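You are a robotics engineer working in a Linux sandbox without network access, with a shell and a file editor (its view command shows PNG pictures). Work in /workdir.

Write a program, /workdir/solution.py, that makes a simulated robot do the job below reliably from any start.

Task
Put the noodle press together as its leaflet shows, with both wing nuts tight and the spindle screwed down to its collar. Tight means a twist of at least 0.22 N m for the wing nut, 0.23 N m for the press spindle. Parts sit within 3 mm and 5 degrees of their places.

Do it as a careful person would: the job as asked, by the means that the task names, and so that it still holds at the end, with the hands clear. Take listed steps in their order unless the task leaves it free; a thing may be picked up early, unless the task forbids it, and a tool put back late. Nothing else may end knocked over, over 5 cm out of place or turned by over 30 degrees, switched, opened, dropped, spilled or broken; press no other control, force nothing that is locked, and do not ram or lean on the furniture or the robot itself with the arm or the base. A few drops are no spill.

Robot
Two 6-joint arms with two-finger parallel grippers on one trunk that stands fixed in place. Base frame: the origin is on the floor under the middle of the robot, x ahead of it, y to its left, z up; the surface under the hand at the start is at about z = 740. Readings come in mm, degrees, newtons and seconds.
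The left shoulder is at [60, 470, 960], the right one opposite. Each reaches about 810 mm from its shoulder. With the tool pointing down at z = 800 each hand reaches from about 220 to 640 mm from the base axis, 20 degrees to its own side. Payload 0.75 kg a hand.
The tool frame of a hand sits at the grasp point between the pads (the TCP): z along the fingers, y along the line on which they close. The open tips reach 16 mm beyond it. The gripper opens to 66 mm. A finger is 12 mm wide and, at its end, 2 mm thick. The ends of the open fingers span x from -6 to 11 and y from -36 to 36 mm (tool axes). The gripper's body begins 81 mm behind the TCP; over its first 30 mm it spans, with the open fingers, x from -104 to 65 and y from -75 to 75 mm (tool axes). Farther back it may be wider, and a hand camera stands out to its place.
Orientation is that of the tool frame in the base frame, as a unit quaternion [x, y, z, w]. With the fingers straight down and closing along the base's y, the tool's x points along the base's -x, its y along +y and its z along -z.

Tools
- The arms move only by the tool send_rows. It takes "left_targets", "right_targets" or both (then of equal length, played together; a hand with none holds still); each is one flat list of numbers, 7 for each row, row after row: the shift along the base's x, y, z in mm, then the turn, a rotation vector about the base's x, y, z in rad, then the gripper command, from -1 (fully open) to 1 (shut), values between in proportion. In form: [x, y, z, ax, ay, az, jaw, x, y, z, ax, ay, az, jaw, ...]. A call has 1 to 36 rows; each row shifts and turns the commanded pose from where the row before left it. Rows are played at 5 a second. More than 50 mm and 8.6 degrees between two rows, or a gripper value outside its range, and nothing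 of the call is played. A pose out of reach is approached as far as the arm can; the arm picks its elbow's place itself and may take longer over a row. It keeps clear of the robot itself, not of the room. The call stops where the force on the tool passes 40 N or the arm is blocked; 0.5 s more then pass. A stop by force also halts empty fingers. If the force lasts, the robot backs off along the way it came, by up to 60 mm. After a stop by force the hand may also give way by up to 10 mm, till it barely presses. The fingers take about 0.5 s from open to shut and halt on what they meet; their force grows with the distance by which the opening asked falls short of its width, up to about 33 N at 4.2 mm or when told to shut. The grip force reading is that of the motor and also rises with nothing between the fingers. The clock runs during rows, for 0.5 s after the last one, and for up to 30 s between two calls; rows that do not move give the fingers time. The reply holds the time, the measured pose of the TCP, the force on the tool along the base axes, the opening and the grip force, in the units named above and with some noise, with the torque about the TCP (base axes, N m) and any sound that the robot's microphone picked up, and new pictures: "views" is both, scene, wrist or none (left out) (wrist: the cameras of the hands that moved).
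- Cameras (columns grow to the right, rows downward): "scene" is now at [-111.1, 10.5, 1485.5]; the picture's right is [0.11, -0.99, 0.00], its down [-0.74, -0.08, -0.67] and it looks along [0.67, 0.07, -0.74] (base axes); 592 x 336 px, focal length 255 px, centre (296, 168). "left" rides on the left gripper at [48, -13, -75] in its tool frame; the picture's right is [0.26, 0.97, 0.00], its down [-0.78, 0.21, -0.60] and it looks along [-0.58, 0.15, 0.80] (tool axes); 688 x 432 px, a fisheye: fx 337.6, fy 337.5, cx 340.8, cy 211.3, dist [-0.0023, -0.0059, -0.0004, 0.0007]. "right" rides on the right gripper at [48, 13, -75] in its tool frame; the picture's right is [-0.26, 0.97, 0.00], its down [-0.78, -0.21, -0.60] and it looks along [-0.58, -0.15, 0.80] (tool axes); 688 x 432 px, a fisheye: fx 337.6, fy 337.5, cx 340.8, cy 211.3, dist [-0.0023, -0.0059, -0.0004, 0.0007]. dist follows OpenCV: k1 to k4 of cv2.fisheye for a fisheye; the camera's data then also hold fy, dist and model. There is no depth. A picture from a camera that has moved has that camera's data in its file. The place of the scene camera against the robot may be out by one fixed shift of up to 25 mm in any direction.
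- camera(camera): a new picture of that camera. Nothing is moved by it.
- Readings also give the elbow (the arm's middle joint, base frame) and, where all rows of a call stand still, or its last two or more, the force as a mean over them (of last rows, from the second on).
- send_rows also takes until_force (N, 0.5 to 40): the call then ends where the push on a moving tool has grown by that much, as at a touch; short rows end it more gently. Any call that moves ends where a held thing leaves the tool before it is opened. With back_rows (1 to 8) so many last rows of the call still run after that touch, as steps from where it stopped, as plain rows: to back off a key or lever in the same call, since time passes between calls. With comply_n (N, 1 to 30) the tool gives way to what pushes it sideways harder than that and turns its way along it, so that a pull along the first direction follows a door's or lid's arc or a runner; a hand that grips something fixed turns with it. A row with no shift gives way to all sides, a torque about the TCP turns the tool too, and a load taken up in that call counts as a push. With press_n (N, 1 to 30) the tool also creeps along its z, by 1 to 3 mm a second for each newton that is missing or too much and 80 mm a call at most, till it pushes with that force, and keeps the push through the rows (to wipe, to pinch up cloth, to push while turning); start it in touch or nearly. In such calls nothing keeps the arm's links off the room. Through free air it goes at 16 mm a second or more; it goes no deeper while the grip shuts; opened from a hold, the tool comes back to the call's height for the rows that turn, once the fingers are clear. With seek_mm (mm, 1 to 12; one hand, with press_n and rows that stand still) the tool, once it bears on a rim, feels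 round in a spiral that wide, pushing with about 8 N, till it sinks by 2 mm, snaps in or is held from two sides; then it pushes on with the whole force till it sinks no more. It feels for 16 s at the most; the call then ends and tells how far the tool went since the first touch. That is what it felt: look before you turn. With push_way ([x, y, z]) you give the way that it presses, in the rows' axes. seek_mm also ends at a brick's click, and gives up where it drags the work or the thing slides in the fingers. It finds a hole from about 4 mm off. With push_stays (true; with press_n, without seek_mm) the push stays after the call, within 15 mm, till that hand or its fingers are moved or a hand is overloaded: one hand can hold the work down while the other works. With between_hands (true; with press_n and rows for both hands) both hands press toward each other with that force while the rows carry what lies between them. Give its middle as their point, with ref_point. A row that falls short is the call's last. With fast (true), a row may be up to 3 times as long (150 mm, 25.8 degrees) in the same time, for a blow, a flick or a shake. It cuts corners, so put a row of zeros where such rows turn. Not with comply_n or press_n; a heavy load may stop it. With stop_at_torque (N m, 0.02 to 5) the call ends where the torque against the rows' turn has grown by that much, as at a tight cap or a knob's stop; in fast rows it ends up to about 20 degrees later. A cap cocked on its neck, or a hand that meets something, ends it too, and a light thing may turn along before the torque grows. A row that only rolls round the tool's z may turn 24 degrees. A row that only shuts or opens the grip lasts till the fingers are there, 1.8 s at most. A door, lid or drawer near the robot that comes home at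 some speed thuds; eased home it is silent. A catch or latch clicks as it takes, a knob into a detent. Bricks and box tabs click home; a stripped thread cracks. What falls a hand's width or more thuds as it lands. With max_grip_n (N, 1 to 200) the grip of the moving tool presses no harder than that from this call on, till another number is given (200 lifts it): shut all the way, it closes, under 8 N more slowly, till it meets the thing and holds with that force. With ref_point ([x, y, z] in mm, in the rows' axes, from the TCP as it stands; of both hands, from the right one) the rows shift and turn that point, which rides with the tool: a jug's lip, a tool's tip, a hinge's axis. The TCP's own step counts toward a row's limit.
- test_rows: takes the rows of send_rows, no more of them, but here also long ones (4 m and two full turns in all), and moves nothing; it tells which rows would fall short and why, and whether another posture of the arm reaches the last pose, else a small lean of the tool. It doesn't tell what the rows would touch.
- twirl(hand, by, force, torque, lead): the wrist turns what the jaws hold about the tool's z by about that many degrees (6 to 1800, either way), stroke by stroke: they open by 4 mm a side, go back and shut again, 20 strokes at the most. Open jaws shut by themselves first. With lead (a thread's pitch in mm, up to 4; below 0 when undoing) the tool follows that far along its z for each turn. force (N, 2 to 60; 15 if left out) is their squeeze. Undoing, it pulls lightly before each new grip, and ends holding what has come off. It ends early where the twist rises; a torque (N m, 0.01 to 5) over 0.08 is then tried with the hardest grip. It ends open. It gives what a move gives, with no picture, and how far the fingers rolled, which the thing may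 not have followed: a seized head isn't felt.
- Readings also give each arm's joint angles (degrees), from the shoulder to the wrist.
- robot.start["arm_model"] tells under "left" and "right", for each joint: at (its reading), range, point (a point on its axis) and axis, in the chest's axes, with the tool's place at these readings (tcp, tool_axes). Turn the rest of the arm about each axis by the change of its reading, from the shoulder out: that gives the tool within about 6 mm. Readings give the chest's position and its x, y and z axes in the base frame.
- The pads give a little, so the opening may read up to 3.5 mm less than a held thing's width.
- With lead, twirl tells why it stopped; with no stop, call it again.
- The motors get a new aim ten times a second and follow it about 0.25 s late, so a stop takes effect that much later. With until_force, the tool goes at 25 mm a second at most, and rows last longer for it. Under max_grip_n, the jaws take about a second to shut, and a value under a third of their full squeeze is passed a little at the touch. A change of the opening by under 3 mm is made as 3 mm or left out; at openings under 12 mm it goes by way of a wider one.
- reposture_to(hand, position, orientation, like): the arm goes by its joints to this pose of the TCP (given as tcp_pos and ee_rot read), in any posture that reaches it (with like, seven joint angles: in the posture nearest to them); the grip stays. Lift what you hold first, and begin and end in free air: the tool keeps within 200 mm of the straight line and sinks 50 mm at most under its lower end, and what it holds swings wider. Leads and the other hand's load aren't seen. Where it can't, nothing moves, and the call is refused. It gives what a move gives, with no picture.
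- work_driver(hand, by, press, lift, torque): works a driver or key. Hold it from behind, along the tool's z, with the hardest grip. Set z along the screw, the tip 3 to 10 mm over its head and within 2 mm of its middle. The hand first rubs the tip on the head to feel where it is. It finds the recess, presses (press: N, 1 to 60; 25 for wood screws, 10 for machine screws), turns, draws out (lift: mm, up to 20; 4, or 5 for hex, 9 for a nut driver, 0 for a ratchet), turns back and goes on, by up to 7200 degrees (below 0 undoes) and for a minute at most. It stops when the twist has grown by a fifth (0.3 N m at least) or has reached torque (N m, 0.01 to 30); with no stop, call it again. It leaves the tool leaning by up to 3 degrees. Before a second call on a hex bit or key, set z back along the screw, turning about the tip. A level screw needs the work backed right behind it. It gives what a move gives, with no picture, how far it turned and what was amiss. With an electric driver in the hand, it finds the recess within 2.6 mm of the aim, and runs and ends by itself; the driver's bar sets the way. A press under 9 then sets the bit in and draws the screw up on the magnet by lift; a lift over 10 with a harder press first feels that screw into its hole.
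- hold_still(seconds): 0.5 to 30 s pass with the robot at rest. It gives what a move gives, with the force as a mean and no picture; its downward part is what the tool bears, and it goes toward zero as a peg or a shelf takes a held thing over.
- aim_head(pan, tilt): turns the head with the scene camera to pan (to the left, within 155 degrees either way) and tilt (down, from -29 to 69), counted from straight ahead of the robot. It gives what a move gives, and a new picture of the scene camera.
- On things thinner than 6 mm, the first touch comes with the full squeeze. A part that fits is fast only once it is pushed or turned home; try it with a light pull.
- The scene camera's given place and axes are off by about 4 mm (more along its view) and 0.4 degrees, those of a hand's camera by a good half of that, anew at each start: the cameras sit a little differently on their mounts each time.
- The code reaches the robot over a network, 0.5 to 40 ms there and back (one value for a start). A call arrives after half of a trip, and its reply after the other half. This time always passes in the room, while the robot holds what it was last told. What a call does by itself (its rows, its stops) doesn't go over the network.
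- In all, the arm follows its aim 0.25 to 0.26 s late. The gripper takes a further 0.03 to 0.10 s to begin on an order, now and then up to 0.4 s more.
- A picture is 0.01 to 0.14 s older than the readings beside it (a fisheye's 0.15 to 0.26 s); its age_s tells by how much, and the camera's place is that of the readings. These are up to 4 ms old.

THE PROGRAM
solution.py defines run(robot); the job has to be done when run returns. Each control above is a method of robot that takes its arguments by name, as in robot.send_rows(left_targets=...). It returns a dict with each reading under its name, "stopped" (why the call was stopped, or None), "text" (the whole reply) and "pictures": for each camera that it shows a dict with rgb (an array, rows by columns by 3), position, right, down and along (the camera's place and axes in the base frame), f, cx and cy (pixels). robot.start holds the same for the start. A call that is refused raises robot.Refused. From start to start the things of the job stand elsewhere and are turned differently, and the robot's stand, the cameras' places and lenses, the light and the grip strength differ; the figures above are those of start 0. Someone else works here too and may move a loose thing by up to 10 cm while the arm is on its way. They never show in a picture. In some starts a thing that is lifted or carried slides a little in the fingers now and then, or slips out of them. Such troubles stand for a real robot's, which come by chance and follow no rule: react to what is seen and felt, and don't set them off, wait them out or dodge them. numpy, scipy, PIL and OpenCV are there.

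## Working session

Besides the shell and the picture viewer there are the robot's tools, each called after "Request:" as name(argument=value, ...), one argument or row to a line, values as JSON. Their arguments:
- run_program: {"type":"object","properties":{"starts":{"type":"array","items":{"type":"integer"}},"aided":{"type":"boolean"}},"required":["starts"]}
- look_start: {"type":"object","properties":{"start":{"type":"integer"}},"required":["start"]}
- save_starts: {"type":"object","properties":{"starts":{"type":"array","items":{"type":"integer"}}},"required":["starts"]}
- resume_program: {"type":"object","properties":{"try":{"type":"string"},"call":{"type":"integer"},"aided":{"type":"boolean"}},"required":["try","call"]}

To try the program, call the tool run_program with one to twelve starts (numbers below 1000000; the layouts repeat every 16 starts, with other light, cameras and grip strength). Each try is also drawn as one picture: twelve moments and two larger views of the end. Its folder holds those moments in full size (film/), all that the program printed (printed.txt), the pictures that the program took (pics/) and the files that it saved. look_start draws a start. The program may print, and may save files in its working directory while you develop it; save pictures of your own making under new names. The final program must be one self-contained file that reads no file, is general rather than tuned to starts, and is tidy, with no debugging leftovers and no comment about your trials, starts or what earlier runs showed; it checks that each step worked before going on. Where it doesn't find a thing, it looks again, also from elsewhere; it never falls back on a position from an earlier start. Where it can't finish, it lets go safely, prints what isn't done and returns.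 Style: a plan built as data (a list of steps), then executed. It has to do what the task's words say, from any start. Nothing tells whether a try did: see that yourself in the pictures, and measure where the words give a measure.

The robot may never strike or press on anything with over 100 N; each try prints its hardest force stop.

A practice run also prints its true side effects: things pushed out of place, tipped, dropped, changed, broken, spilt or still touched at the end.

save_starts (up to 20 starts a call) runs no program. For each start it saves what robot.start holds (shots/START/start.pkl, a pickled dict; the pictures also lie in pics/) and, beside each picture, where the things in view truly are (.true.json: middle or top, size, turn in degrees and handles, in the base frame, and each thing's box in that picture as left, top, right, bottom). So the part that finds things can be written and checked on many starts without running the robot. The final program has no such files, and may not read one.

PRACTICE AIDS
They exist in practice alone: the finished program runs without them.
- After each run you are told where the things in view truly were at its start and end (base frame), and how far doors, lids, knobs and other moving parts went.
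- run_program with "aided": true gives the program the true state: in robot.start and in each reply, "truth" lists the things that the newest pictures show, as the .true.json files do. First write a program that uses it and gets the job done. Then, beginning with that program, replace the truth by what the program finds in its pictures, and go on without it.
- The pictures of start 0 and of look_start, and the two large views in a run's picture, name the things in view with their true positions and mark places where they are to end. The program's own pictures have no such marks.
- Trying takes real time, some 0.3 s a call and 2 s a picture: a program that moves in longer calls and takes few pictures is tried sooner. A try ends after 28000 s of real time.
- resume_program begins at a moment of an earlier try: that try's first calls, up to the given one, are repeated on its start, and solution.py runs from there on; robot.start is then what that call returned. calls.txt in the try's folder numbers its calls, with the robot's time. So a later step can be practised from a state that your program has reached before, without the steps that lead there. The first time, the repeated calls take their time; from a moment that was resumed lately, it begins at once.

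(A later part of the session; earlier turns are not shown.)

```bash
cd /workdir && L=runs/034_start13/log.txt; awk '/=== STEP 11/,0' $L | grep -v "look\|settle\|hunt" | cut -c1-150 | awk '{k=($1=="roll"||$1=="engage")} k{n++; if(n>14&&n<60&&n%6)next} {print}' | head -120
```

```text
=== STEP 11 screw the second wing nut tight
    lay nut right at[ 632 -275  761] t91 err[ 1.  -1.1  1.1] y-154 t90 dz2.5 
    examine nut right True (5s)
    plan_carry PLAN nut right r 5.8 VIA[475 -84 761] pt[0 4 6] w12 take 20/-155 put 40/-90 (6s)
    take width 14.6 grip off [ 3.1  0.  -2.5] [0.  0.7 0. ] 
    lay nut right at[465 -90 761] t90 err[ 0.8 -0.2  1.1] y-100 t90 dz2.8 
    examine nut right True 
    plan_carry PLAN nut right r 1.5 fall0 pt[ 0 -6 16] w39 take 48/177 put 42/-155 
    take width 38.5 grip off [ 0.7  0.  -3.8] [0.  0.6 0. ] 
    line_up [ 0.2  0.1 12.6] [-0.1 -0.2  0. ] doubt 0.70 
    enter False feel=False off [-0.4  2.1  5.1] [-0.5 -0.2 -0.1] 
    line_up [ 0.3  0.  13.2] [ 0.   0.1 -0.2] doubt 0.77 
    enter True feel=False off [ 0.6  0.  -1.1] [-1.5 -0.3 -0.5] 
    lower [ 0.6  0.  -1.1] [-1.5 -0.3 -0.5] 
    seen_in_seat nut right [ 0.2 -0.2 -1.1] [-0.1 -0.6 99.5] at[507  20 964] t0 err[ 0.4  0.2 -0.9] y101 t0 
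    approach right tilt 28 roll -54.9 tq 0.03 w66 tool [ 0.4 -0.6 -2.3] F[-10. -12.  -3.] 
    engage True roll -54.9 tq 0.02 w29 tool [ 0.3 -0.4 -0.9] F[-2. -2. -3.] 
      roll True roll 124.8 tq 0.17 w28 tool [ 0.1 -1.3 -0.2] F[4. 5. 4.]
    engage True roll -124.8 tq -0.04 w29 tool [ 1.7 -0.7  5.5] F[7. 6. 3.] 
 #677 send_rows STOPPED stopped in row 32 (right hand): the torque grew by the amount asked; the commanded pose is now the measured one []
      roll False roll 94.0 tq -0.02 w30 tool [  9.5 -13.6   4.5] F[7. 7. 6.]
      roll True roll 94.8 tq 0.11 w29 tool [ 11.1 -12.7   6.2] F[ -7. -12.  -3.]
      roll True roll 96.2 tq 0.15 w30 tool [ 11.4 -12.5   6.2] F[ -9. -14.  -4.]
      roll True roll 97.4 tq 0.17 w30 tool [ 11.4 -12.7   6.2] F[-10. -15.  -4.]
      roll True roll 98.8 tq 0.19 w30 tool [ 11.  -12.8   6. ] F[ -7. -11.  -2.]
      roll True roll 100.3 tq 0.13 w29 tool [ 9.8 -8.   7. ] F[6. 5. 4.]
      roll True roll 101.7 tq 0.07 w29 tool [ 9.5 -8.5  6.6] F[-4. -8. -2.]
      roll True roll 102.7 tq 0.12 w29 tool [ 9.5 -8.3  6.8] F[5. 2. 3.]
      roll True roll 124.8 tq 0.25 w30 tool [  7.9 -11.    4.4] F[3. 0. 7.]
    engage True roll -125.0 tq -0.05 w29 tool [ 1.6  0.2 -6.4] F[12. 14.  2.] 
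 #690 send_rows STOPPED stopped in row 35 (right hand): the torque grew by the amount asked; the commanded pose is now the measured one []
      roll False roll 115.8 tq -0.08 w37 tool [ 7.2 -9.2  9.3] F[-7. -8. -3.]
      roll True roll 120.1 tq 0.18 w29 tool [ 9.3 -7.3  9.8] F[ 2. -1.  7.]
      roll True roll 124.6 tq 0.11 w28 tool [ 2.1 -2.7 -0.3] F[-2. -4.  1.]
 [11 #715 the nut right didn't become tight]
Setback at 'screw the second wing nut tight': the nut right didn't become tight.
    seen_in_seat nut right [ 0.1  0.2 -4.5] [ -0.   -0.5 159.9] at[508  20 961] t0 err[ 0.9 -0.1 -1.3] y-21 t0 
    approach right tilt 28 roll -110.4 tq -0.08 w66 tool [ 0.1 -0.1 -2.2] F[-11. -12.  -2.] 
    engage True roll -125.0 tq 0.05 w28 tool [ 2.2 -1.4  1. ] F[7. 7. 1.] 
    engage True roll -125.2 tq 0.08 w29 tool [0.8 0.1 6.9] F[4. 4. 2.] 
 #760 send_rows STOPPED stopped in row 2 (right hand): the held thing left the tool; the commanded pose is now the measured one []
    engage False roll -124.0 tq 0.05 w29 tool [ 2.4 -2.2  8.6] F[-4. -6. -0.] 
 [11 #766 the nut right didn't become tight]
Setback at 'screw the second wing nut tight': the nut right didn't become tight.
    seen_in_seat nut right [ 0.  0. -9.] [ -0.4   0.  163. ] at[508  20 956] t0 err[ 1.   0.1 -1.7] y162 t0 
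    approach right tilt 28 roll -109.9 tq -0.00 w66 tool [ 0.5 -0.3 -1.6] F[-10. -13.  -3.] 
 [11 #782 the nut right didn't become tight]
Setback at 'screw the second wing nut tight': the nut right didn't become tight.
    seen_in_seat nut right [ 0.1 -0.2 -9. ] [ -0.4  -0.1 163. ] at[508  20 956] t0 err[ 0.9  0.3 -1.7] y162 t0 
    approach right tilt 28 roll -110.3 tq -0.05 w66 tool [ 1.1 -0.6 -1.4] F[-7. -8. -1.] 
 [11 #798 the nut right didn't become tight]
Setback at 'screw the second wing nut tight': the nut right didn't become tight.
    seen_in_seat nut right [-0.  -0.2 -8.8] [  0.   -0.2 -17.1] at[508  20 956] t0 err[ 0.9  0.3 -1.6] y162 t0 
    approach right tilt 28 roll -109.9 tq -0.04 w66 tool [-0.3 -0.   0.3] F[13. 14.  2.] 
 #813 send_rows STOPPED stopped in row 18 (right hand): the torque grew by the amount asked; the commanded pose is now the measured one []
      roll True roll 7.1 tq 0.12 w29 tool [ 1.8 -1.8  6.7] F[-5. -8. -3.]
 #821 send_rows STOPPED stopped in row 8 (right hand): the torque grew by the amount asked; the commanded pose is now the measured one []
      roll False roll 50.9 tq -0.06 w30 tool [-5.2 -5.7 -3.2] F[6. 6. 4.]
    seen_in_seat nut right [-0.3 -0.4 -8.1] [-0.8  0.4 78.8] at[508  20 957] t0 err[ 1.2 -0.9 -0.8] y82 t0 
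=== END 11 True 735 s sim 1015 real
CHECKPOINT 12 call 831 clock 2441.4
=== STEP 12 screw the spindle down to its collar
    lay spindle at[ 577 -216  802] t0 err[ 0.4 -1.  -1.5] y0 t0 dz-0.0 
    examine spindle True 
    plan_carry PLAN spindle r 0.6 fall0 pt[ 0  0 73] w16 take 55/-180 put 55/-135 
    take width 15.2 grip off [0.1 0.  1.3] [ 0.  -0.1  0. ] 
    line_up [-0.3  0.1 36.4] [0. 0. 0.] doubt 0.80 
    enter False feel=False off [-1.8 -1.5 31.4] [-0.   0.5 -0. ] 
    line_up [-0.1  0.8 37.8] [-0.1  0.  -0.2] doubt 0.76 
    enter True feel=False off [-0.4  3.5 19.3] [2.4 0.1 0.1] 
      glide to 164 [  0.1   1.  166.2] [ -0.1  -0.3 135.3] F[11. 15. -1.]
      glide to 160 [  1.1   1.6 165.7] [ -0.5  -1.  135.5] F[3. 4. 6.]
      stir (3, 2) [  0.7   0.6 166.2] [ -0.6  -0.7 135.6] F[ 7. 10. -0.]
      glide to 160 [  0.7   0.6 167.2] [ -0.4  -0.8 135. ] F[ 1.  0. -2.]
      stir (3, 3) [ -0.3   0.8 166.3] [  0.5  -0.6 135.2] F[ -7. -11.   2.]
      glide to 160 [  1.1   1.2 165.8] [ -0.7  -0.5 135.4] F[-2. -1.  3.]
      glide to 166 [  0.2   0.  166.2] [ -0.8   0.4 135.5] F[ 7. 11. -1.]
      stir (3, 4) [  0.2  -1.1 165.3] [ -0.9   0.9 135.8] F[-3. -5.  2.]
    lower [-1.3  0.9  2.3] [0.4 0.9 0.8] 
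    seen_in_seat spindle [-0.2 -0.5  2.3] [  0.1   1.5 131.1] at[508  91 958] t0 err[ 0.6 -1.1 -0.7] y45 t0 
 [12 #891 no free way for the left arm]
Setback at 'screw the spindle down to its collar': no free way for the left arm.
    seen_in_seat spindle [0.1 0.9 2. ] [ -0.7   0.3 134.7] at[508  90 958] t0 err[ 1.  -1.9 -1. ] y45 t0 
 [12 #897 no free way for the left arm]
Setback at 'screw the spindle down to its collar': no free way for the left arm.
    seen_in_seat spindle [0.  0.9 2.2] [ -0.7   0.4 134.3] at[508  90 958] t0 err[ 1.2 -1.9 -0.8] y45 t0 
 [12 #904 no free way for the left arm]
Setback at 'screw the spindle down to its collar': no free way for the left arm.
    seen_in_seat spindle [0.4 0.5 2.2] [ -1.5   0.7 134.2] at[508  90 958] t0 err[ 1.3 -1.7 -0.8] y45 t0 
 [12 #911 no free way for the left arm]
Setback at 'screw the spindle down to its collar': no free way for the left arm.
    seen_in_seat spindle [0.2 0.8 2.1] [ -0.8   0.6 134.3] at[508  90 958] t0 err[ 1.1 -2.  -0.9] y45 t0 
 [12 #918 no free way for the left arm]
Setback at 'screw the spindle down to its collar': no free way for the left arm.
    seen_in_seat spindle [0.1 1.  2.2] [ -0.8   0.4 134.4] at[508  90 958] t0 err[ 1.1 -2.  -0.8] y45 t0 
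 [12 #925 no free way for the left arm]
Setback at 'screw the spindle down to its collar': no free way for the left arm.
=== END 12 False 325 s sim 401 real
FAILED at step 12
sim s by step 0:21 1:58 2:0 3:170 4:89 5:130 6:163 7:241 8:123 9:101 10:611 11:735 12:325
real 3632 s, cpu 300, calls 927
```

```bash
cd /workdir && wc -l src/*.py && cat mk.sh && cat exp/harness.py && ls runs | tail -8
```

```text
    87 src/a_geometry.py
   175 src/b_shapes.py
    87 src/c_kit.py
   290 src/d_vision.py
    74 src/e_arm.py
   107 src/f_belief.py
   115 src/g_room.py
   324 src/h_rig.py
   197 src/i_grasps.py
    42 src/j_layout.py
   104 src/j_search.py
   192 src/k_look.py
   300 src/k_move.py
   146 src/l_wrench.py
    66 src/m_plan.py
  2306 total
#!/bin/sh
# mk.sh [exp file]: build solution.py from src (+ harness + experiment)
cd /workdir; if [ -n "$1" ]; then cat src/*.py exp/harness.py exp/$1.py > solution.py; else cat src/*.py > solution.py; fi; python3 -m py_compile solution.py && rm -rf __pycache__


# ---- development harness
import pickle, time, os, traceback
_print=print
def print(*a,**k):
    with open('log.txt','a') as f: _print(*a,file=f)
def say(*a): print(*a); _print(*a)
np.set_printoptions(precision=2, suppress=True, linewidth=200)
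NAMES={'press base':'base','noodle press board':'board','drying stand':'stand','press spindle':'spindle','spacer sleeve':'sleeve','cradle plate':'cradle','cross bar':'bar','noodle die':'die','press barrel':'barrel','piston':'piston','wing nut':'nut'}
def truth_things(things):
    out={}; multi={'sleeve':[],'nut':[]}
    for t in things:
        n=NAMES.get(t['name'])
        if not n: continue
        yaw=t['yaw']+90*(n in('base','board','stand','cradle','bar','spindle')); h=t['size'][2]
        T=pose(t['centre'],rot(Z,yaw)@rot(X,t['tilt']))@pose((0,0,-h/2 if n!='board' else 6))
        if t['tilt']==0 and n!='board': T[2,3]=t['foot_top_z'][0]
        if n in multi: multi[n].append(T)
        else: out[n]=(KIT[n],T)
    for n,L in multi.items():
        for side,T in zip(('left','right'),sorted(L,key=lambda T:-T[1,3])): out[n+' '+side]=(KIT[n],T)
    return out
DEV=dict(n=0,log=[])
_call=Rig.call
def call(self,name,**a):
    r=_call(self,name,**a); DEV['n']+=1
    if r.get('truth'): DEV['truth']=r['truth']
    DEV['log'].append((DEV['n'],name,a,{k:(v if k!='pictures' else {c:{x:y for x,y in p.items() if x!='rgb'} for c,p in v.items()}) for k,v in r.items()}))
    if r['stopped'] or 'out of reach' in r['text']: print(' #%d'%DEV['n'],name,'STOPPED',r['stopped'],[l for l in r['text'].split('\n') if 'reach' in l])
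    snd=[l for l in r['text'].split('\n') if 'sound' in l or 'heard' in l]
    if snd: print(' #%d'%DEV['n'],snd)
    return r
Rig.call=call
def overlay(rig,view,tag=''):
    im=cv2.resize(np.clip(view.rgb,0,255).astype('uint8')[...,::-1],None,fx=2,fy=2,interpolation=cv2.INTER_CUBIC)
    e=Edges(view,rig.bodies())
    if len(e):
        off,q=e.match(1.5)
        for p,o,qq in zip(e.uv,off,q): cv2.circle(im,tuple(int(x) for x in np.rint((p+0.5)*2-0.5)),1,(0,255,0) if qq*np.exp(-o*o/2)>0.3 else (255,0,255),-1)
    cv2.imwrite('ov%03d%s.jpg'%(DEV['n'],tag),im if view.owner=='scene' else im[::-1,::-1],[1,88])
def fs(f): return 'none' if f is None else '%.2f/%.0f z%.1f'%(f.share,f.support,np.linalg.norm(f.z))
def ps(T,ref=None):
    if ref is not None: T=inv(ref)@T
    return '%s %s'%(T[:3,3].round(1),np.degrees(rotvec(T)).round(1))
def truth_of(rig,name):
    return [(t['centre'],t['yaw'],t['tilt']) for t in DEV.get('truth',[]) if NAMES.get(t['name'])==kind_of(name)]
_look=Rig.look
def look(self,camera,*names):
    v=_look(self,camera,*names); DEV['n']+=camera=='scene'; keep(self,v); s=' #%d look %s'%(DEV['n'],camera)
    for n,f in v.tried.items():
        s+=' | %s %s%s'%(n,fs(f),'' if v.found[n] else ' NO')
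        if n not in('base','board'): s+=' '+near_truth(self,n)
    print(s); overlay(self,v); return v
Rig.look=look
def world(rig):
    """shift from belief world to true world"""
    b=[t for t in DEV.get('truth',[]) if t['name']=='noodle press board']
    if b: DEV['board']=np.array(b[0]['centre'],float)+6*Z
    return pose(DEV['board'])@inv(rig.where('board')) if 'board' in DEV else np.eye(4)
def near_truth(rig,n):
    if n not in rig.belief.anchors: return 'lost'
    T=world(rig)@rig.where(n); c=apply(T,shape_of(n).centre); L=sorted(truth_of(rig,n),key=lambda t:np.linalg.norm(c-t[0]))
    return 'at%s t%.0f'%(c.round().astype(int),angle_between(T[:3,2],Z))+(' err%s y%.0f t%.0f'%((c-L[0][0]).round(1),L[0][1],L[0][2]) if L else '')
_settle=Rig.settle
def settle(self,hand,goal,within=1.2,tries=5,back=Z):
    errs=[]
    for _ in range(tries+1):
        d=difference(goal,self.tool(hand)); errs.append('%.1f|%.0f'%(np.linalg.norm(d[:3]-(d[:3]@back)*back),-d[:3]@back))
        if _==tries: ok=False; break
        ok=_settle(self,hand,goal,within,1,back)
        if ok: break
    print('    settle',' '.join(errs)); return ok
Rig.settle=settle
def checkpoint(rig,tag,**extra):
    st={k:v for k,v in rig.__dict__.items() if k not in('robot','reply','keep_out','arms','belief')}
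    pickle.dump(dict(st=st,arms={h:a.__dict__ for h,a in rig.arms.items()} if 0 else {h:{k:v for k,v in a.__dict__.items() if k!='lens'} for h,a in rig.arms.items()},lens={h:a.lens.__dict__ for h,a in rig.arms.items()},belief=rig.belief.__dict__,n=DEV['n'],board=DEV.get('board'),extra=extra),open('cp_%s.pkl'%tag,'wb'))
    print('CHECKPOINT',tag,'call',DEV['n'],'clock',rig.reply['clock'])
def restore(robot,path):
    c=pickle.load(open('/workdir/runs/'+path,'rb')); now=robot.start; robot.start=pickle.load(open('/workdir/shots/0/start.pkl','rb')); rig=Rig(robot); robot.start=rig.reply=now; rig.__dict__.update(c['st'])
    for h,d in c['arms'].items(): rig.arms[h].__dict__.update(d); rig.arms[h].lens.__dict__.update(c['lens'][h])
    for h,a in rig.arms.items():
        q=read_joints(h,robot.start)
        if np.abs(q-a.q).max()>0.02: a.q=a.aim=q; say('RESYNCED',h)
    rig.belief.__dict__.update(c['belief']); DEV['n']=c['n']; rig.keep_out=keep_out_zones(rig.where('board'))
    if c.get('board') is not None: DEV['board']=c['board']
    return rig,c['extra']
def tell(p):
    G=p.grasp['tool']; a,b=p.start@G,p.end@G; pt=apply(G,PAD)
    return '%s %s %.1f%s pt%s w%.0f take %.0f/%.0f put %.0f/%.0f'%(p.name,p.hand[0],p.cost,' fall%.0f'%p.fall if p.fall is not None else ' VIA%s'%p.end[:3,3].round().astype(int),pt.round().astype(int),p.grasp['width'],angle_between(a[:3,2],-Z),yaw_of(-a[:3,2]),angle_between(b[:3,2],-Z),yaw_of(-b[:3,2]))
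def trace(cls,name,after):
    f=getattr(cls,name) if cls else globals()[name]
    def g(*a,**k):
        t=time.process_time(); r=f(*a,**k); t=time.process_time()-t; print('   ',name,after(r,*a,**k),'(%.0fs)'%t if t>3 else ''); return r
    setattr(cls,name,g) if cls else globals().__setitem__(name,g)
trace(Fitting,'enter',lambda r,s,feeling:'%s feel=%s off %s'%(r,feeling,ps(s.offset())))
trace(Fitting,'lower',lambda r,s:ps(s.offset()))
trace(Fitting,'line_up',lambda r,s:'%s doubt %.2f'%(ps(s.offset()),s.doubt()[0]))
trace(Rig,'gauge',lambda r,s,v:fs(r))
trace(None,'plan_carry',lambda r,*a:'PLAN '+tell(r))
trace(None,'take',lambda r,rig,p:'width %.1f grip off %s'%(rig.arms[p.hand].width,ps(rig.grip(p.hand)@p.grasp['tool'])))
trace(None,'hunt',lambda r,v,n,*a,**k:n+' '+' '.join('%.0f/%.2f%s'%(merit(f),f.share,f.pose[:3,3].round().astype(int)) for f in r[:1]+r[-1:]))
trace(None,'lay',lambda r,rig,n,T:n+' '+near_truth(rig,n)+' dz%.1f'%(rig.where(n)[2,3]-T[2,3]))
trace(None,'examine',lambda r,rig,n,p:'%s %s'%(n,r))
trace(None,'seen_in_seat',lambda r,rig,n:'%s %s %s'%(n,None if r is None else ps(r),near_truth(rig,n)))
trace(None,'easiest',lambda r,rig,n,b:'%s %.1f'%(n,r))
def wstate(W):
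    rig,h=W.rig,W.hand; arm=W.arm
    return 'roll %.1f tq %.2f w%.0f tool %s F%s'%(np.degrees(arm.q[5]),W.twist(),arm.width,(rig.tool(h)[:3,3]-W.tool(np.degrees(arm.q[5]))[:3,3]).round(1),np.round(rig.reply[h+'_contact_force']))
trace(Wrench,'approach',lambda r,W:'%s tilt %.0f %s'%(W.hand,angle_between(W.lean[:,2],-Z),wstate(W)))
trace(Wrench,'engage',lambda r,W:'%s %s'%(r,wstate(W)))
_roll=Wrench.roll
def roll(W,to,step,**o):
    r=_roll(W,to,step,**o)
    if o or step<3: print('      roll',r,wstate(W))
    return r
Wrench.roll=roll
SHOTS=[]
def keep(rig,view):
    raw=dict(view.raw,rgb=cv2.imencode('.png',np.asarray(view.raw['rgb']))[1]) if 0 else {k:v for k,v in view.raw.items() if k!='rgb'}
    SHOTS.append(dict(n=DEV['n'],owner=view.owner,picture=raw,pose=view.pose,truth=DEV.get('truth'),world=world(rig),arms={h:(rig.belief.links(h,a.q),a.width) for h,a in rig.arms.items()},things={n:rig.where(n) for n in rig.belief.anchors}))
_vinit=View.__init__
def vinit(self,picture): _vinit(self,picture); self.raw=picture
View.__init__=vinit
def tr(rig):
    h=[h for h in HANDS if rig.arms[h].held]
    return '%s F%s'%(ps(rig.where(rig.arms[h[0]].held),rig.where('base')),np.round(rig.reply[h[0]+'_contact_force'])) if h else ''
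_lower=Fitting.lower
def lower(self):
    g,s=Rig.glide,Rig.stir
    def glide(r,h,goal,*a,**k):
        z=(inv(r.where('base'))@goal@r.grip(h))[2,3]; x=g(r,h,goal,*a,**k); print('      glide to %.0f'%z,tr(r)); return x
    def stir(r,h,*a,**k):
        s(r,h,*a,**k); print('      stir',a,tr(r))
    Rig.glide,Rig.stir=glide,stir
    try: return _lower(self)
    finally: Rig.glide,Rig.stir=g,s
Fitting.lower=lower
def steps(rig,first=0,last=len(PLAN),skip=()):
    line=[]
    for k in range(first,last):
        if k in skip: continue
        task,action,*a=PLAN[k]; action=globals()[action.__name__] if action.__name__ in globals() else action
        c0,t0=rig.reply['clock'],time.time(); DEV['fails']=0
        def act(rig,*a):
            try: action(rig,*a)
            except Setback as e: DEV['fails']+=1; say(' [%d #%d %s]'%(k,DEV['n'],e)); raise
        print('=== STEP',k,task); ok=perform(rig,task,act,*a)
        line.append('%d:%.0f'%(k,rig.reply['clock']-c0)); print('=== END',k,ok,'%.0f s sim %.0f real'%(rig.reply['clock']-c0,time.time()-t0))
        pickle.dump(SHOTS,open('shots.pkl','wb'))
        if not ok: say('FAILED at step',k); break
        checkpoint(rig,'%02d'%(k+1))
    say('sim s by step',' '.join(line)); perform(rig,'clear',stand_clear)
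def run(robot):
    t=time.time()
    try: main(robot)
    except Exception: print(traceback.format_exc()); say(traceback.format_exc()[-350:])
    pickle.dump(SHOTS,open('shots.pkl','wb')); pickle.dump(DEV['log'],open('log.pkl','wb')); say('real %.0f s, cpu %.0f, calls %d'%(time.time()-t,time.process_time(),DEV['n']))
031_start9
032_start9
033_start13
033_start14
034_start10
034_start11
034_start13
034_start14
```

```bash
cd /workdir && cat src/j_search.py src/k_look.py
```

```text
# ------------------------------------------------------------ finding things
def yawed(turns, step, period=360):
    return [rot(Z, yaw) @ R for R in turns for yaw in np.arange(0, period, step)]


UPRIGHT, ON_SIDE, OVER = np.eye(3), rot(X, 90), rot(X, 180)
LIES = {  # the ways in which each kind of thing may lie
    "base": yawed([UPRIGHT], 10, 180), "stand": yawed([UPRIGHT], 10),
    "cradle": yawed([UPRIGHT], 10, 180), "bar": yawed([UPRIGHT, rot(Y, 90)], 10, 180),
    "die": [UPRIGHT, OVER] + yawed([rot(X, 22)], 45),
    "barrel": [UPRIGHT] + yawed([ON_SIDE], 15, 180), "piston": [UPRIGHT] + yawed([ON_SIDE], 15, 180),
    "sleeve": [UPRIGHT] + yawed([ON_SIDE], 12, 180), "spindle": yawed([rot(Y, 93)], 15) + yawed([UPRIGHT, OVER], 20, 180),
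    "nut": yawed([UPRIGHT], 20, 180) + yawed([ON_SIDE @ rot(Z, roll) for roll in (-15, 15)], 20)}


def resting(shape, R, point):
    """The pose of a shape, turned by R, whose middle is over a point and whose underside is level with it."""
    return pose(point - R @ shape.centre + Z * (R[2] @ shape.centre - (shape.corners @ R[2]).min()), R)


def merit(fit):
    return fit.support - 0.3 * fit.expected


def sightings(view, shape, turns, floor, others, count):
    """The likeliest poses of a shape in a view, with their blur in mm. floor(points) is the height of what it may lie on there."""
    eye, colour = view.pose[:3, 3], shape.solids[0][3]
    scale = view.focal[0] / (1.2 * (eye[2] - BOARD_TOP))
    blur = min((2, 4, 8), key=lambda b: abs(np.log(20 * b / (shape.radius * scale))))
    tile = min(30 * blur, 72)
    pixels = np.stack(np.meshgrid(*(np.arange(tile / 2, size + tile / 4, tile) for size in view.size)), -1).reshape(-1, 2)
    steps = np.linspace(-tile / 2, tile / 2, 1 + int(tile / 1.4 / blur))
    grid = np.stack(np.meshgrid(steps, steps), -1).reshape(-1, 2)
    found = []
    for pixel in pixels:
        rays = view.rays(np.vstack([pixel, pixel + grid]))
        if rays[:, 2].max() > -0.25:
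            continue
        places = eye + rays * (BOARD_TOP + shape.centre[2] / 2 - eye[2]) / rays[:, 2:]
        heights = floor(places[1:])
        usable = np.isfinite(heights) & view.inside(pixel + grid)
        if colour in (RED, YELLOW):
            usable &= sample(view.patches(colour, 3 * blur), (pixel + grid)[None])[0] > 0.1
        if not usable.any():
            continue
        middle = np.r_[places[1:][usable, :2].mean(0), heights[usable].max()]
        moves = np.c_[places[1:, :2], heights][usable] - middle
        for R in turns:
            T = resting(shape, R, middle)
            edges = Edges(view, [(shape, T)], others, 1.5 * blur)
            if len(edges) > 8:
                shifts = np.tensordot(moves, edges.motion(pose(middle))[..., :3], (1, 2))
                score = (edges.coarse_scores(shifts, blur) - 0.2 * edges.weight.sum()) * blur
                found.append((score.max(), shifted(T, moves[score.argmax()])))
    chosen = []
    for _, T in sorted(found, key=lambda f: -f[0])[:20 * count]:
        near = [np.linalg.norm(apply(T, shape.centre) - apply(C, shape.centre)) < 0.5 * shape.radius for C in chosen]
        if sum(near) < 2 and len(chosen) < count:
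            chosen.append(T)
    return [(T, blur / scale) for T in chosen]


def fit_near(views, shape, T, spread, others, tries=2):
    return Fit(views, [(shape, T)], pose(apply(T, shape.centre)), spread, others).search(tries)


def hunt(views, name, floor, others, count=4, askew=0.1):
    """Fits of a thing that lies somewhere in the views, best first. With askew = 1 it may be propped up on something."""
    shape, fits = shape_of(name), []
    for view in views:
        for T, blur in sightings(view, shape, LIES[kind_of(name)], floor, others, count):
            spread = spread_of((blur + 3 * askew, blur + 3 * askew, 6 * askew), np.array([0, 0, 4]) + askew * min(12, 400 / shape.radius))
            fit = fit_near([view], shape, T, spread, others)
            if fit.share > 0.25 and all(body.distance(apply(inv(P) @ fit.pose, [shape.centre]))[0] > 0 for body, P in others):
                fits.append(fit_near(views, shape, fit.pose, spread, others))
    return sorted(fits, key=merit, reverse=True)


def grounded(shape, T, supports):
    """A fitted pose, levelled if it nearly is, and let down (or up) onto what is just under it."""
    for axis in T[:3, :3].T:
        if np.hypot(*axis[:2]) * shape.radius < 2.5:
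            T = about(apply(T, shape.centre), align(axis, np.sign(axis[2]) * Z)) @ T
            break
    points = apply(T, shape.samples[shape.samples[:, 7] == 0, :3] if shape.solids[0][0] == "drum" else shape.corners)
    for rise in np.arange(-6, 8, 0.25):
        if min(body.distance(apply(inv(P), points + rise * Z)).min() for body, P in supports) > 0:
            return shifted(T, rise * Z) if rise > -6 else T
    return T


def seat_up(views, T):
    """Of a piston's pose and the same one end over end, that which has its grey seat where the views show it."""
    def seat_shown(T):
        circle, score = spins(12)[:, :3, 0], 0.0
        for view in views:
            facing = unit(view.pose[:3, 3] - apply(T, 58 * Z)) @ T[:3, 2]
            inner, outer = (sample(view.rgb, view.project(apply(T, 58 * Z + radius * circle))[None]).mean() for radius in (3, 15))
            score += max(facing - 0.15, 0) * (np.log(outer / inner) - 0.2)
        return score

    return max((T, T @ about(29 * Z, OVER)), key=seat_shown)


# ------------------------------------------------------- looking with a hand
def rest_posture(hand):
    return np.radians([-10 if hand == "left" else 10, -25, 115, 0, 80, 0])


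def park(rig, hand):
    if np.linalg.norm((rig.arms[hand].q - rest_posture(hand)) * LEVERS) > 60:
        rig.travel(hand, rest_posture(hand))


def call_nearer_hand(rig, point):
    """The hand that is nearer to a point; the other one gets out of the way."""
    hand = min(HANDS, key=lambda hand: np.linalg.norm(point - shoulder(hand)))
    park(rig, other(hand))
    return hand


def go(rig, hand, tool, onward=(), speed=40.0):
    """Takes a hand to a pose. First the other arm makes way, if it is near that pose or the onward ones."""
    postures = rig.belief.joints(hand, np.array([tool, *onward]))
    if rig.clearance(hand, bodies=rig.arm_bodies(other(hand)))(postures).min() < ROOMY:
        park(rig, other(hand))
    try:
        rig.travel(hand, postures[0], speed)
    except Blocked:
        park(rig, other(hand))
        rig.travel(hand, postures[0], speed)


def vantage(rig, hand, point, elevation, distance, across=None, but=(), reach=15, avoid=()):
    """A posture in which a hand's camera has a free view of all within reach of a point, and of as much of the base as it can.

    If it can be, the view is across a given direction. The hand keeps clear of the bodies to avoid.
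    """
    arm = rig.arms[hand]
    grid = np.meshgrid(np.arange(0, 360, 20), np.minimum(elevation + np.array([-10, 0, 12, 25]), 88),
                       distance * np.array([1, 1.25, 1.6, 2.1]), [18, 36, 54], np.arange(0, 360, 30))
    azimuth, up, far, aim, roll = (g.ravel() for g in grid)
    R = Rotation.from_euler("ZYZ", np.c_[azimuth, -90 - up, roll], degrees=True).as_matrix()
    eyes = point - far[:, None] * R[:, :, 2]
    tools = np.tile(np.eye(4), (len(R), 1, 1))
    tools[:, :3, :3] = R @ turns(1, np.radians(aim))
    tools[:, :3, 3] = eyes - tools[:, :3, :3] @ arm.mounts[0][:3, 3]
    q = rig.belief.joints(hand, tools)
    cost = strain(q) + 2 * np.log(far / distance) + ((up - elevation) / 25) ** 2 + np.linalg.norm((q - arm.q) * LEVERS, axis=1) / 1500
    if across is not None:
        cost += 2.5 * (unit(R[:, :2, 2]) @ unit(across[:2])) ** 2
    order = np.argsort(cost)[:min(2000, np.isfinite(cost).sum())]
    order = order[rig.clearance(hand, FULL_OPENING, rig.obstacles(hand) + list(avoid))(q[order]) > ROOMY - 1]
    if not len(order):
        raise Setback("there is no place to look from")
    for shape, T in rig.arm_bodies(other(hand)) + rig.keep_out + rig.bodies(["base", "board", *but]):
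        for offset in 8 * spins(4)[:, :3, 0]:
            depth = shape.cast(apply(inv(T), point + offset), unit(eyes[order] - point) @ T[:3, :3], 2.0)[0]
            cost[order] += 0.6 * (depth < far[order])
    ring = spins(8)[:, :3, 0]
    around = point + np.vstack([reach * ring, 0.5 * reach * ring[::2], 15 * Z, -15 * Z])
    marks = apply(rig.where("base"), [(x, y, 18) for x in (-60, 60) for y in (-105, 0, 105)] + [(0, y, z) for y in (-ROD, ROD) for z in (70, 200)])
    shown = arm.sees(np.einsum("nkj,nji->nki", np.vstack([around, marks]) - tools[order, None, :3, 3], tools[order, :3, :3]))
    cost[order] -= 0.25 * shown[:, :len(around)].sum(1) + 0.12 * shown[:, len(around):].sum(1)
    return q[order[cost[order].argmin()]]


def look_from(rig, hand, posture, *names):
    rig.arms[hand].opening = FULL_OPENING
    rig.travel(hand, posture)
    return rig.look(hand, *names)


def views_of(rig, name, point, elevation, distance, avoid=()):
    """Views of a place where a part may be, each from across the one before."""
    hand, across = call_nearer_hand(rig, point), None
    while True:
        view = look_from(rig, hand, vantage(rig, hand, point, elevation, distance, across, [name], shape_of(name).radius, avoid), "board")
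        across = point - view.pose[:3, 3]
        yield view


def overlook(rig, points):
    """Views from high over some points, and the scene camera's."""
    views = []
    for point in points:
        hand = call_nearer_hand(rig, point)
        views.append(look_from(rig, hand, vantage(rig, hand, point, 78, 320, reach=140), "board"))
    park(rig, hand)
    return views + [rig.look("scene", "board")]


# -------------------------------------------------------- finding the parts
def look_at_base(rig, hand):
    """Corrects the belief about an arm and the base by each other."""
    point = apply(rig.where("base"), 40 * Z)
    park(rig, other(hand))
    for elevation in (60, 40, 80):
        view = look_from(rig, hand, vantage(rig, hand, point, elevation, 330, reach=120), "board")
        if view.found["base"]:
            return view
    raise Setback("the %s hand doesn't see the base" % hand)


def find_press(rig):
    """Finds the base, which stands in the middle of the board, and calibrates all cameras on it."""
    rig.keep_out = [(block((180, -600, 640), (1200, 600, BOARD_TOP + 205)), np.eye(4))]
    for hand in HANDS:
        park(rig, hand)
    for pan in (0, 25, -25):
        view = rig.picture("scene", rig.call("aim_head", pan=pan, tilt=48))
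        fits = hunt([view], "base", lambda p: np.where(np.all(np.abs(p[:, :2] - (480, 0)) < (270, 450), 1), BOARD_TOP, np.nan), [])
        if fits and fits[0].share > 0.42:
            break
    else:
        raise Setback("the base of the press doesn't show")
    middle = pose((*fits[0].pose[:2, 3], BOARD_TOP), rot(Z, wrap(yaw_of(fits[0].pose[:3, 0]), 180)))
    rig.belief.put("board", None, middle, spread_of((25, 25, 0), (0, 0, 1.5)))
    rig.belief.put("base", "board", np.eye(4), spread_of((1, 1, 0), (0, 0, 0.2)))
    rig.see(view, "base")
    rig.keep_out = keep_out_zones(rig.where("board"))
    for hand in HANDS:
        rig.gauge(look_at_base(rig, hand))
    rig.belief.fix("board")
    rig.keep_out = keep_out_zones(rig.where("board"))


def lay(rig, name, T):
    """A loose thing was seen at T."""
    rig.belief.put(name, None, grounded(shape_of(name), T, rig.keep_out[:1] + rig.bodies([name])), spread_of((1, 1, 0.5), (0.5, 0.5, 1)))


def examine(rig, name, point):
    """Looks closely at a place, from two sides. True if the part lies there; the belief then has it."""
    shape = shape_of(name)
    near = Shape().drum(130, TABLE_TOP, point[2] + min(shape.radius, 45), BLACK, point[:2]), np.eye(4)  # it may have been moved
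    views = list(islice(views_of(rig, name, point, 60, 120 + 1.4 * shape.radius, [near]), 2))
    others, loose = rig.bodies([name, "board"]), spread_of(3, min(8, 250 / shape.radius))
    fits = [fit_near(views, shape, rig.where(name), loose, others)] if name in rig.belief.anchors else []
    if not fits or fits[0].share < 0.55:
        fits += hunt(views, name, floor_of(rig, point, 80), others, askew=1)
    best = max(fits, key=merit, default=None)
    if best is None or best.share < sure_share(name) or merit(best) < 10:
        return False
    lay(rig, name, seat_up(views, best.pose) if name == "piston" else best.pose)
    return True


def sure_share(name):
    """Things with many inner edges show fewer of them."""
    return 0.33 if kind_of(name) in ("nut", "stand", "spindle", "sleeve") else 0.43


def locate(rig, name, views=None):
    """Finds a loose part: where it was, or else at the likeliest places in ever wider looks."""
    if name in rig.belief.anchors:
        if examine(rig, name, rig.middle(name)):
            return
        rig.lose(name)
    rounds = [apply(rig.where("board"), points) for points in OVERLOOKS]
    if name in rig.last_seen:
        rounds.insert(0, [np.r_[rig.last_seen[name][:2], BOARD_TOP] + side * Y for side in (50, -50)])
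    tried = []
    for points in rounds:
        fits = hunt(views or overlook(rig, points), name, floor_of(rig), rig.bodies(["board"]), askew=0.5)
        views, most = None, len(tried) + 2
        for point in (apply(fit.pose, shape_of(name).centre) for fit in fits):
            if len(tried) < most and all(np.linalg.norm(point - earlier) > 30 for earlier in tried):
                tried.append(point)
                if examine(rig, name, point):
                    return
    raise Setback("the %s is nowhere to be seen" % name)


def survey(rig):
    """Finds all parts."""
    views, unsure = overlook(rig, apply(rig.where("board"), OVERLOOKS[0])), []
    for name in ("stand", "bar", "cradle", "die", "barrel", "piston", "nut left", "nut right"):
        rig.belief.anchors.pop(name, None)
        fits = hunt(views, name, floor_of(rig), rig.bodies(["board"]), askew=0.3)
        if fits and fits[0].share > sure_share(name):
            lay(rig, name, fits[0].pose)
        elif name == "stand":
            locate(rig, name, views)
        else:
            unsure.append(name)
        if name == "stand":
            for part, place in ON_STAND.items():
                rig.belief.put(part, None, rig.where(name) @ pose(place, rot(Z, 90)), spread_of((2, 2, 0.5), (0.5, 0.5, 5)))
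    for name in unsure:
        locate(rig, name, views)
    nuts = sorted((rig.where(name) for name in ("nut left", "nut right")), key=lambda T: -T[1, 3])
    for name, T in zip(("nut left", "nut right"), nuts):
        rig.belief.put(name, None, T, spread_of(1, 1))
```

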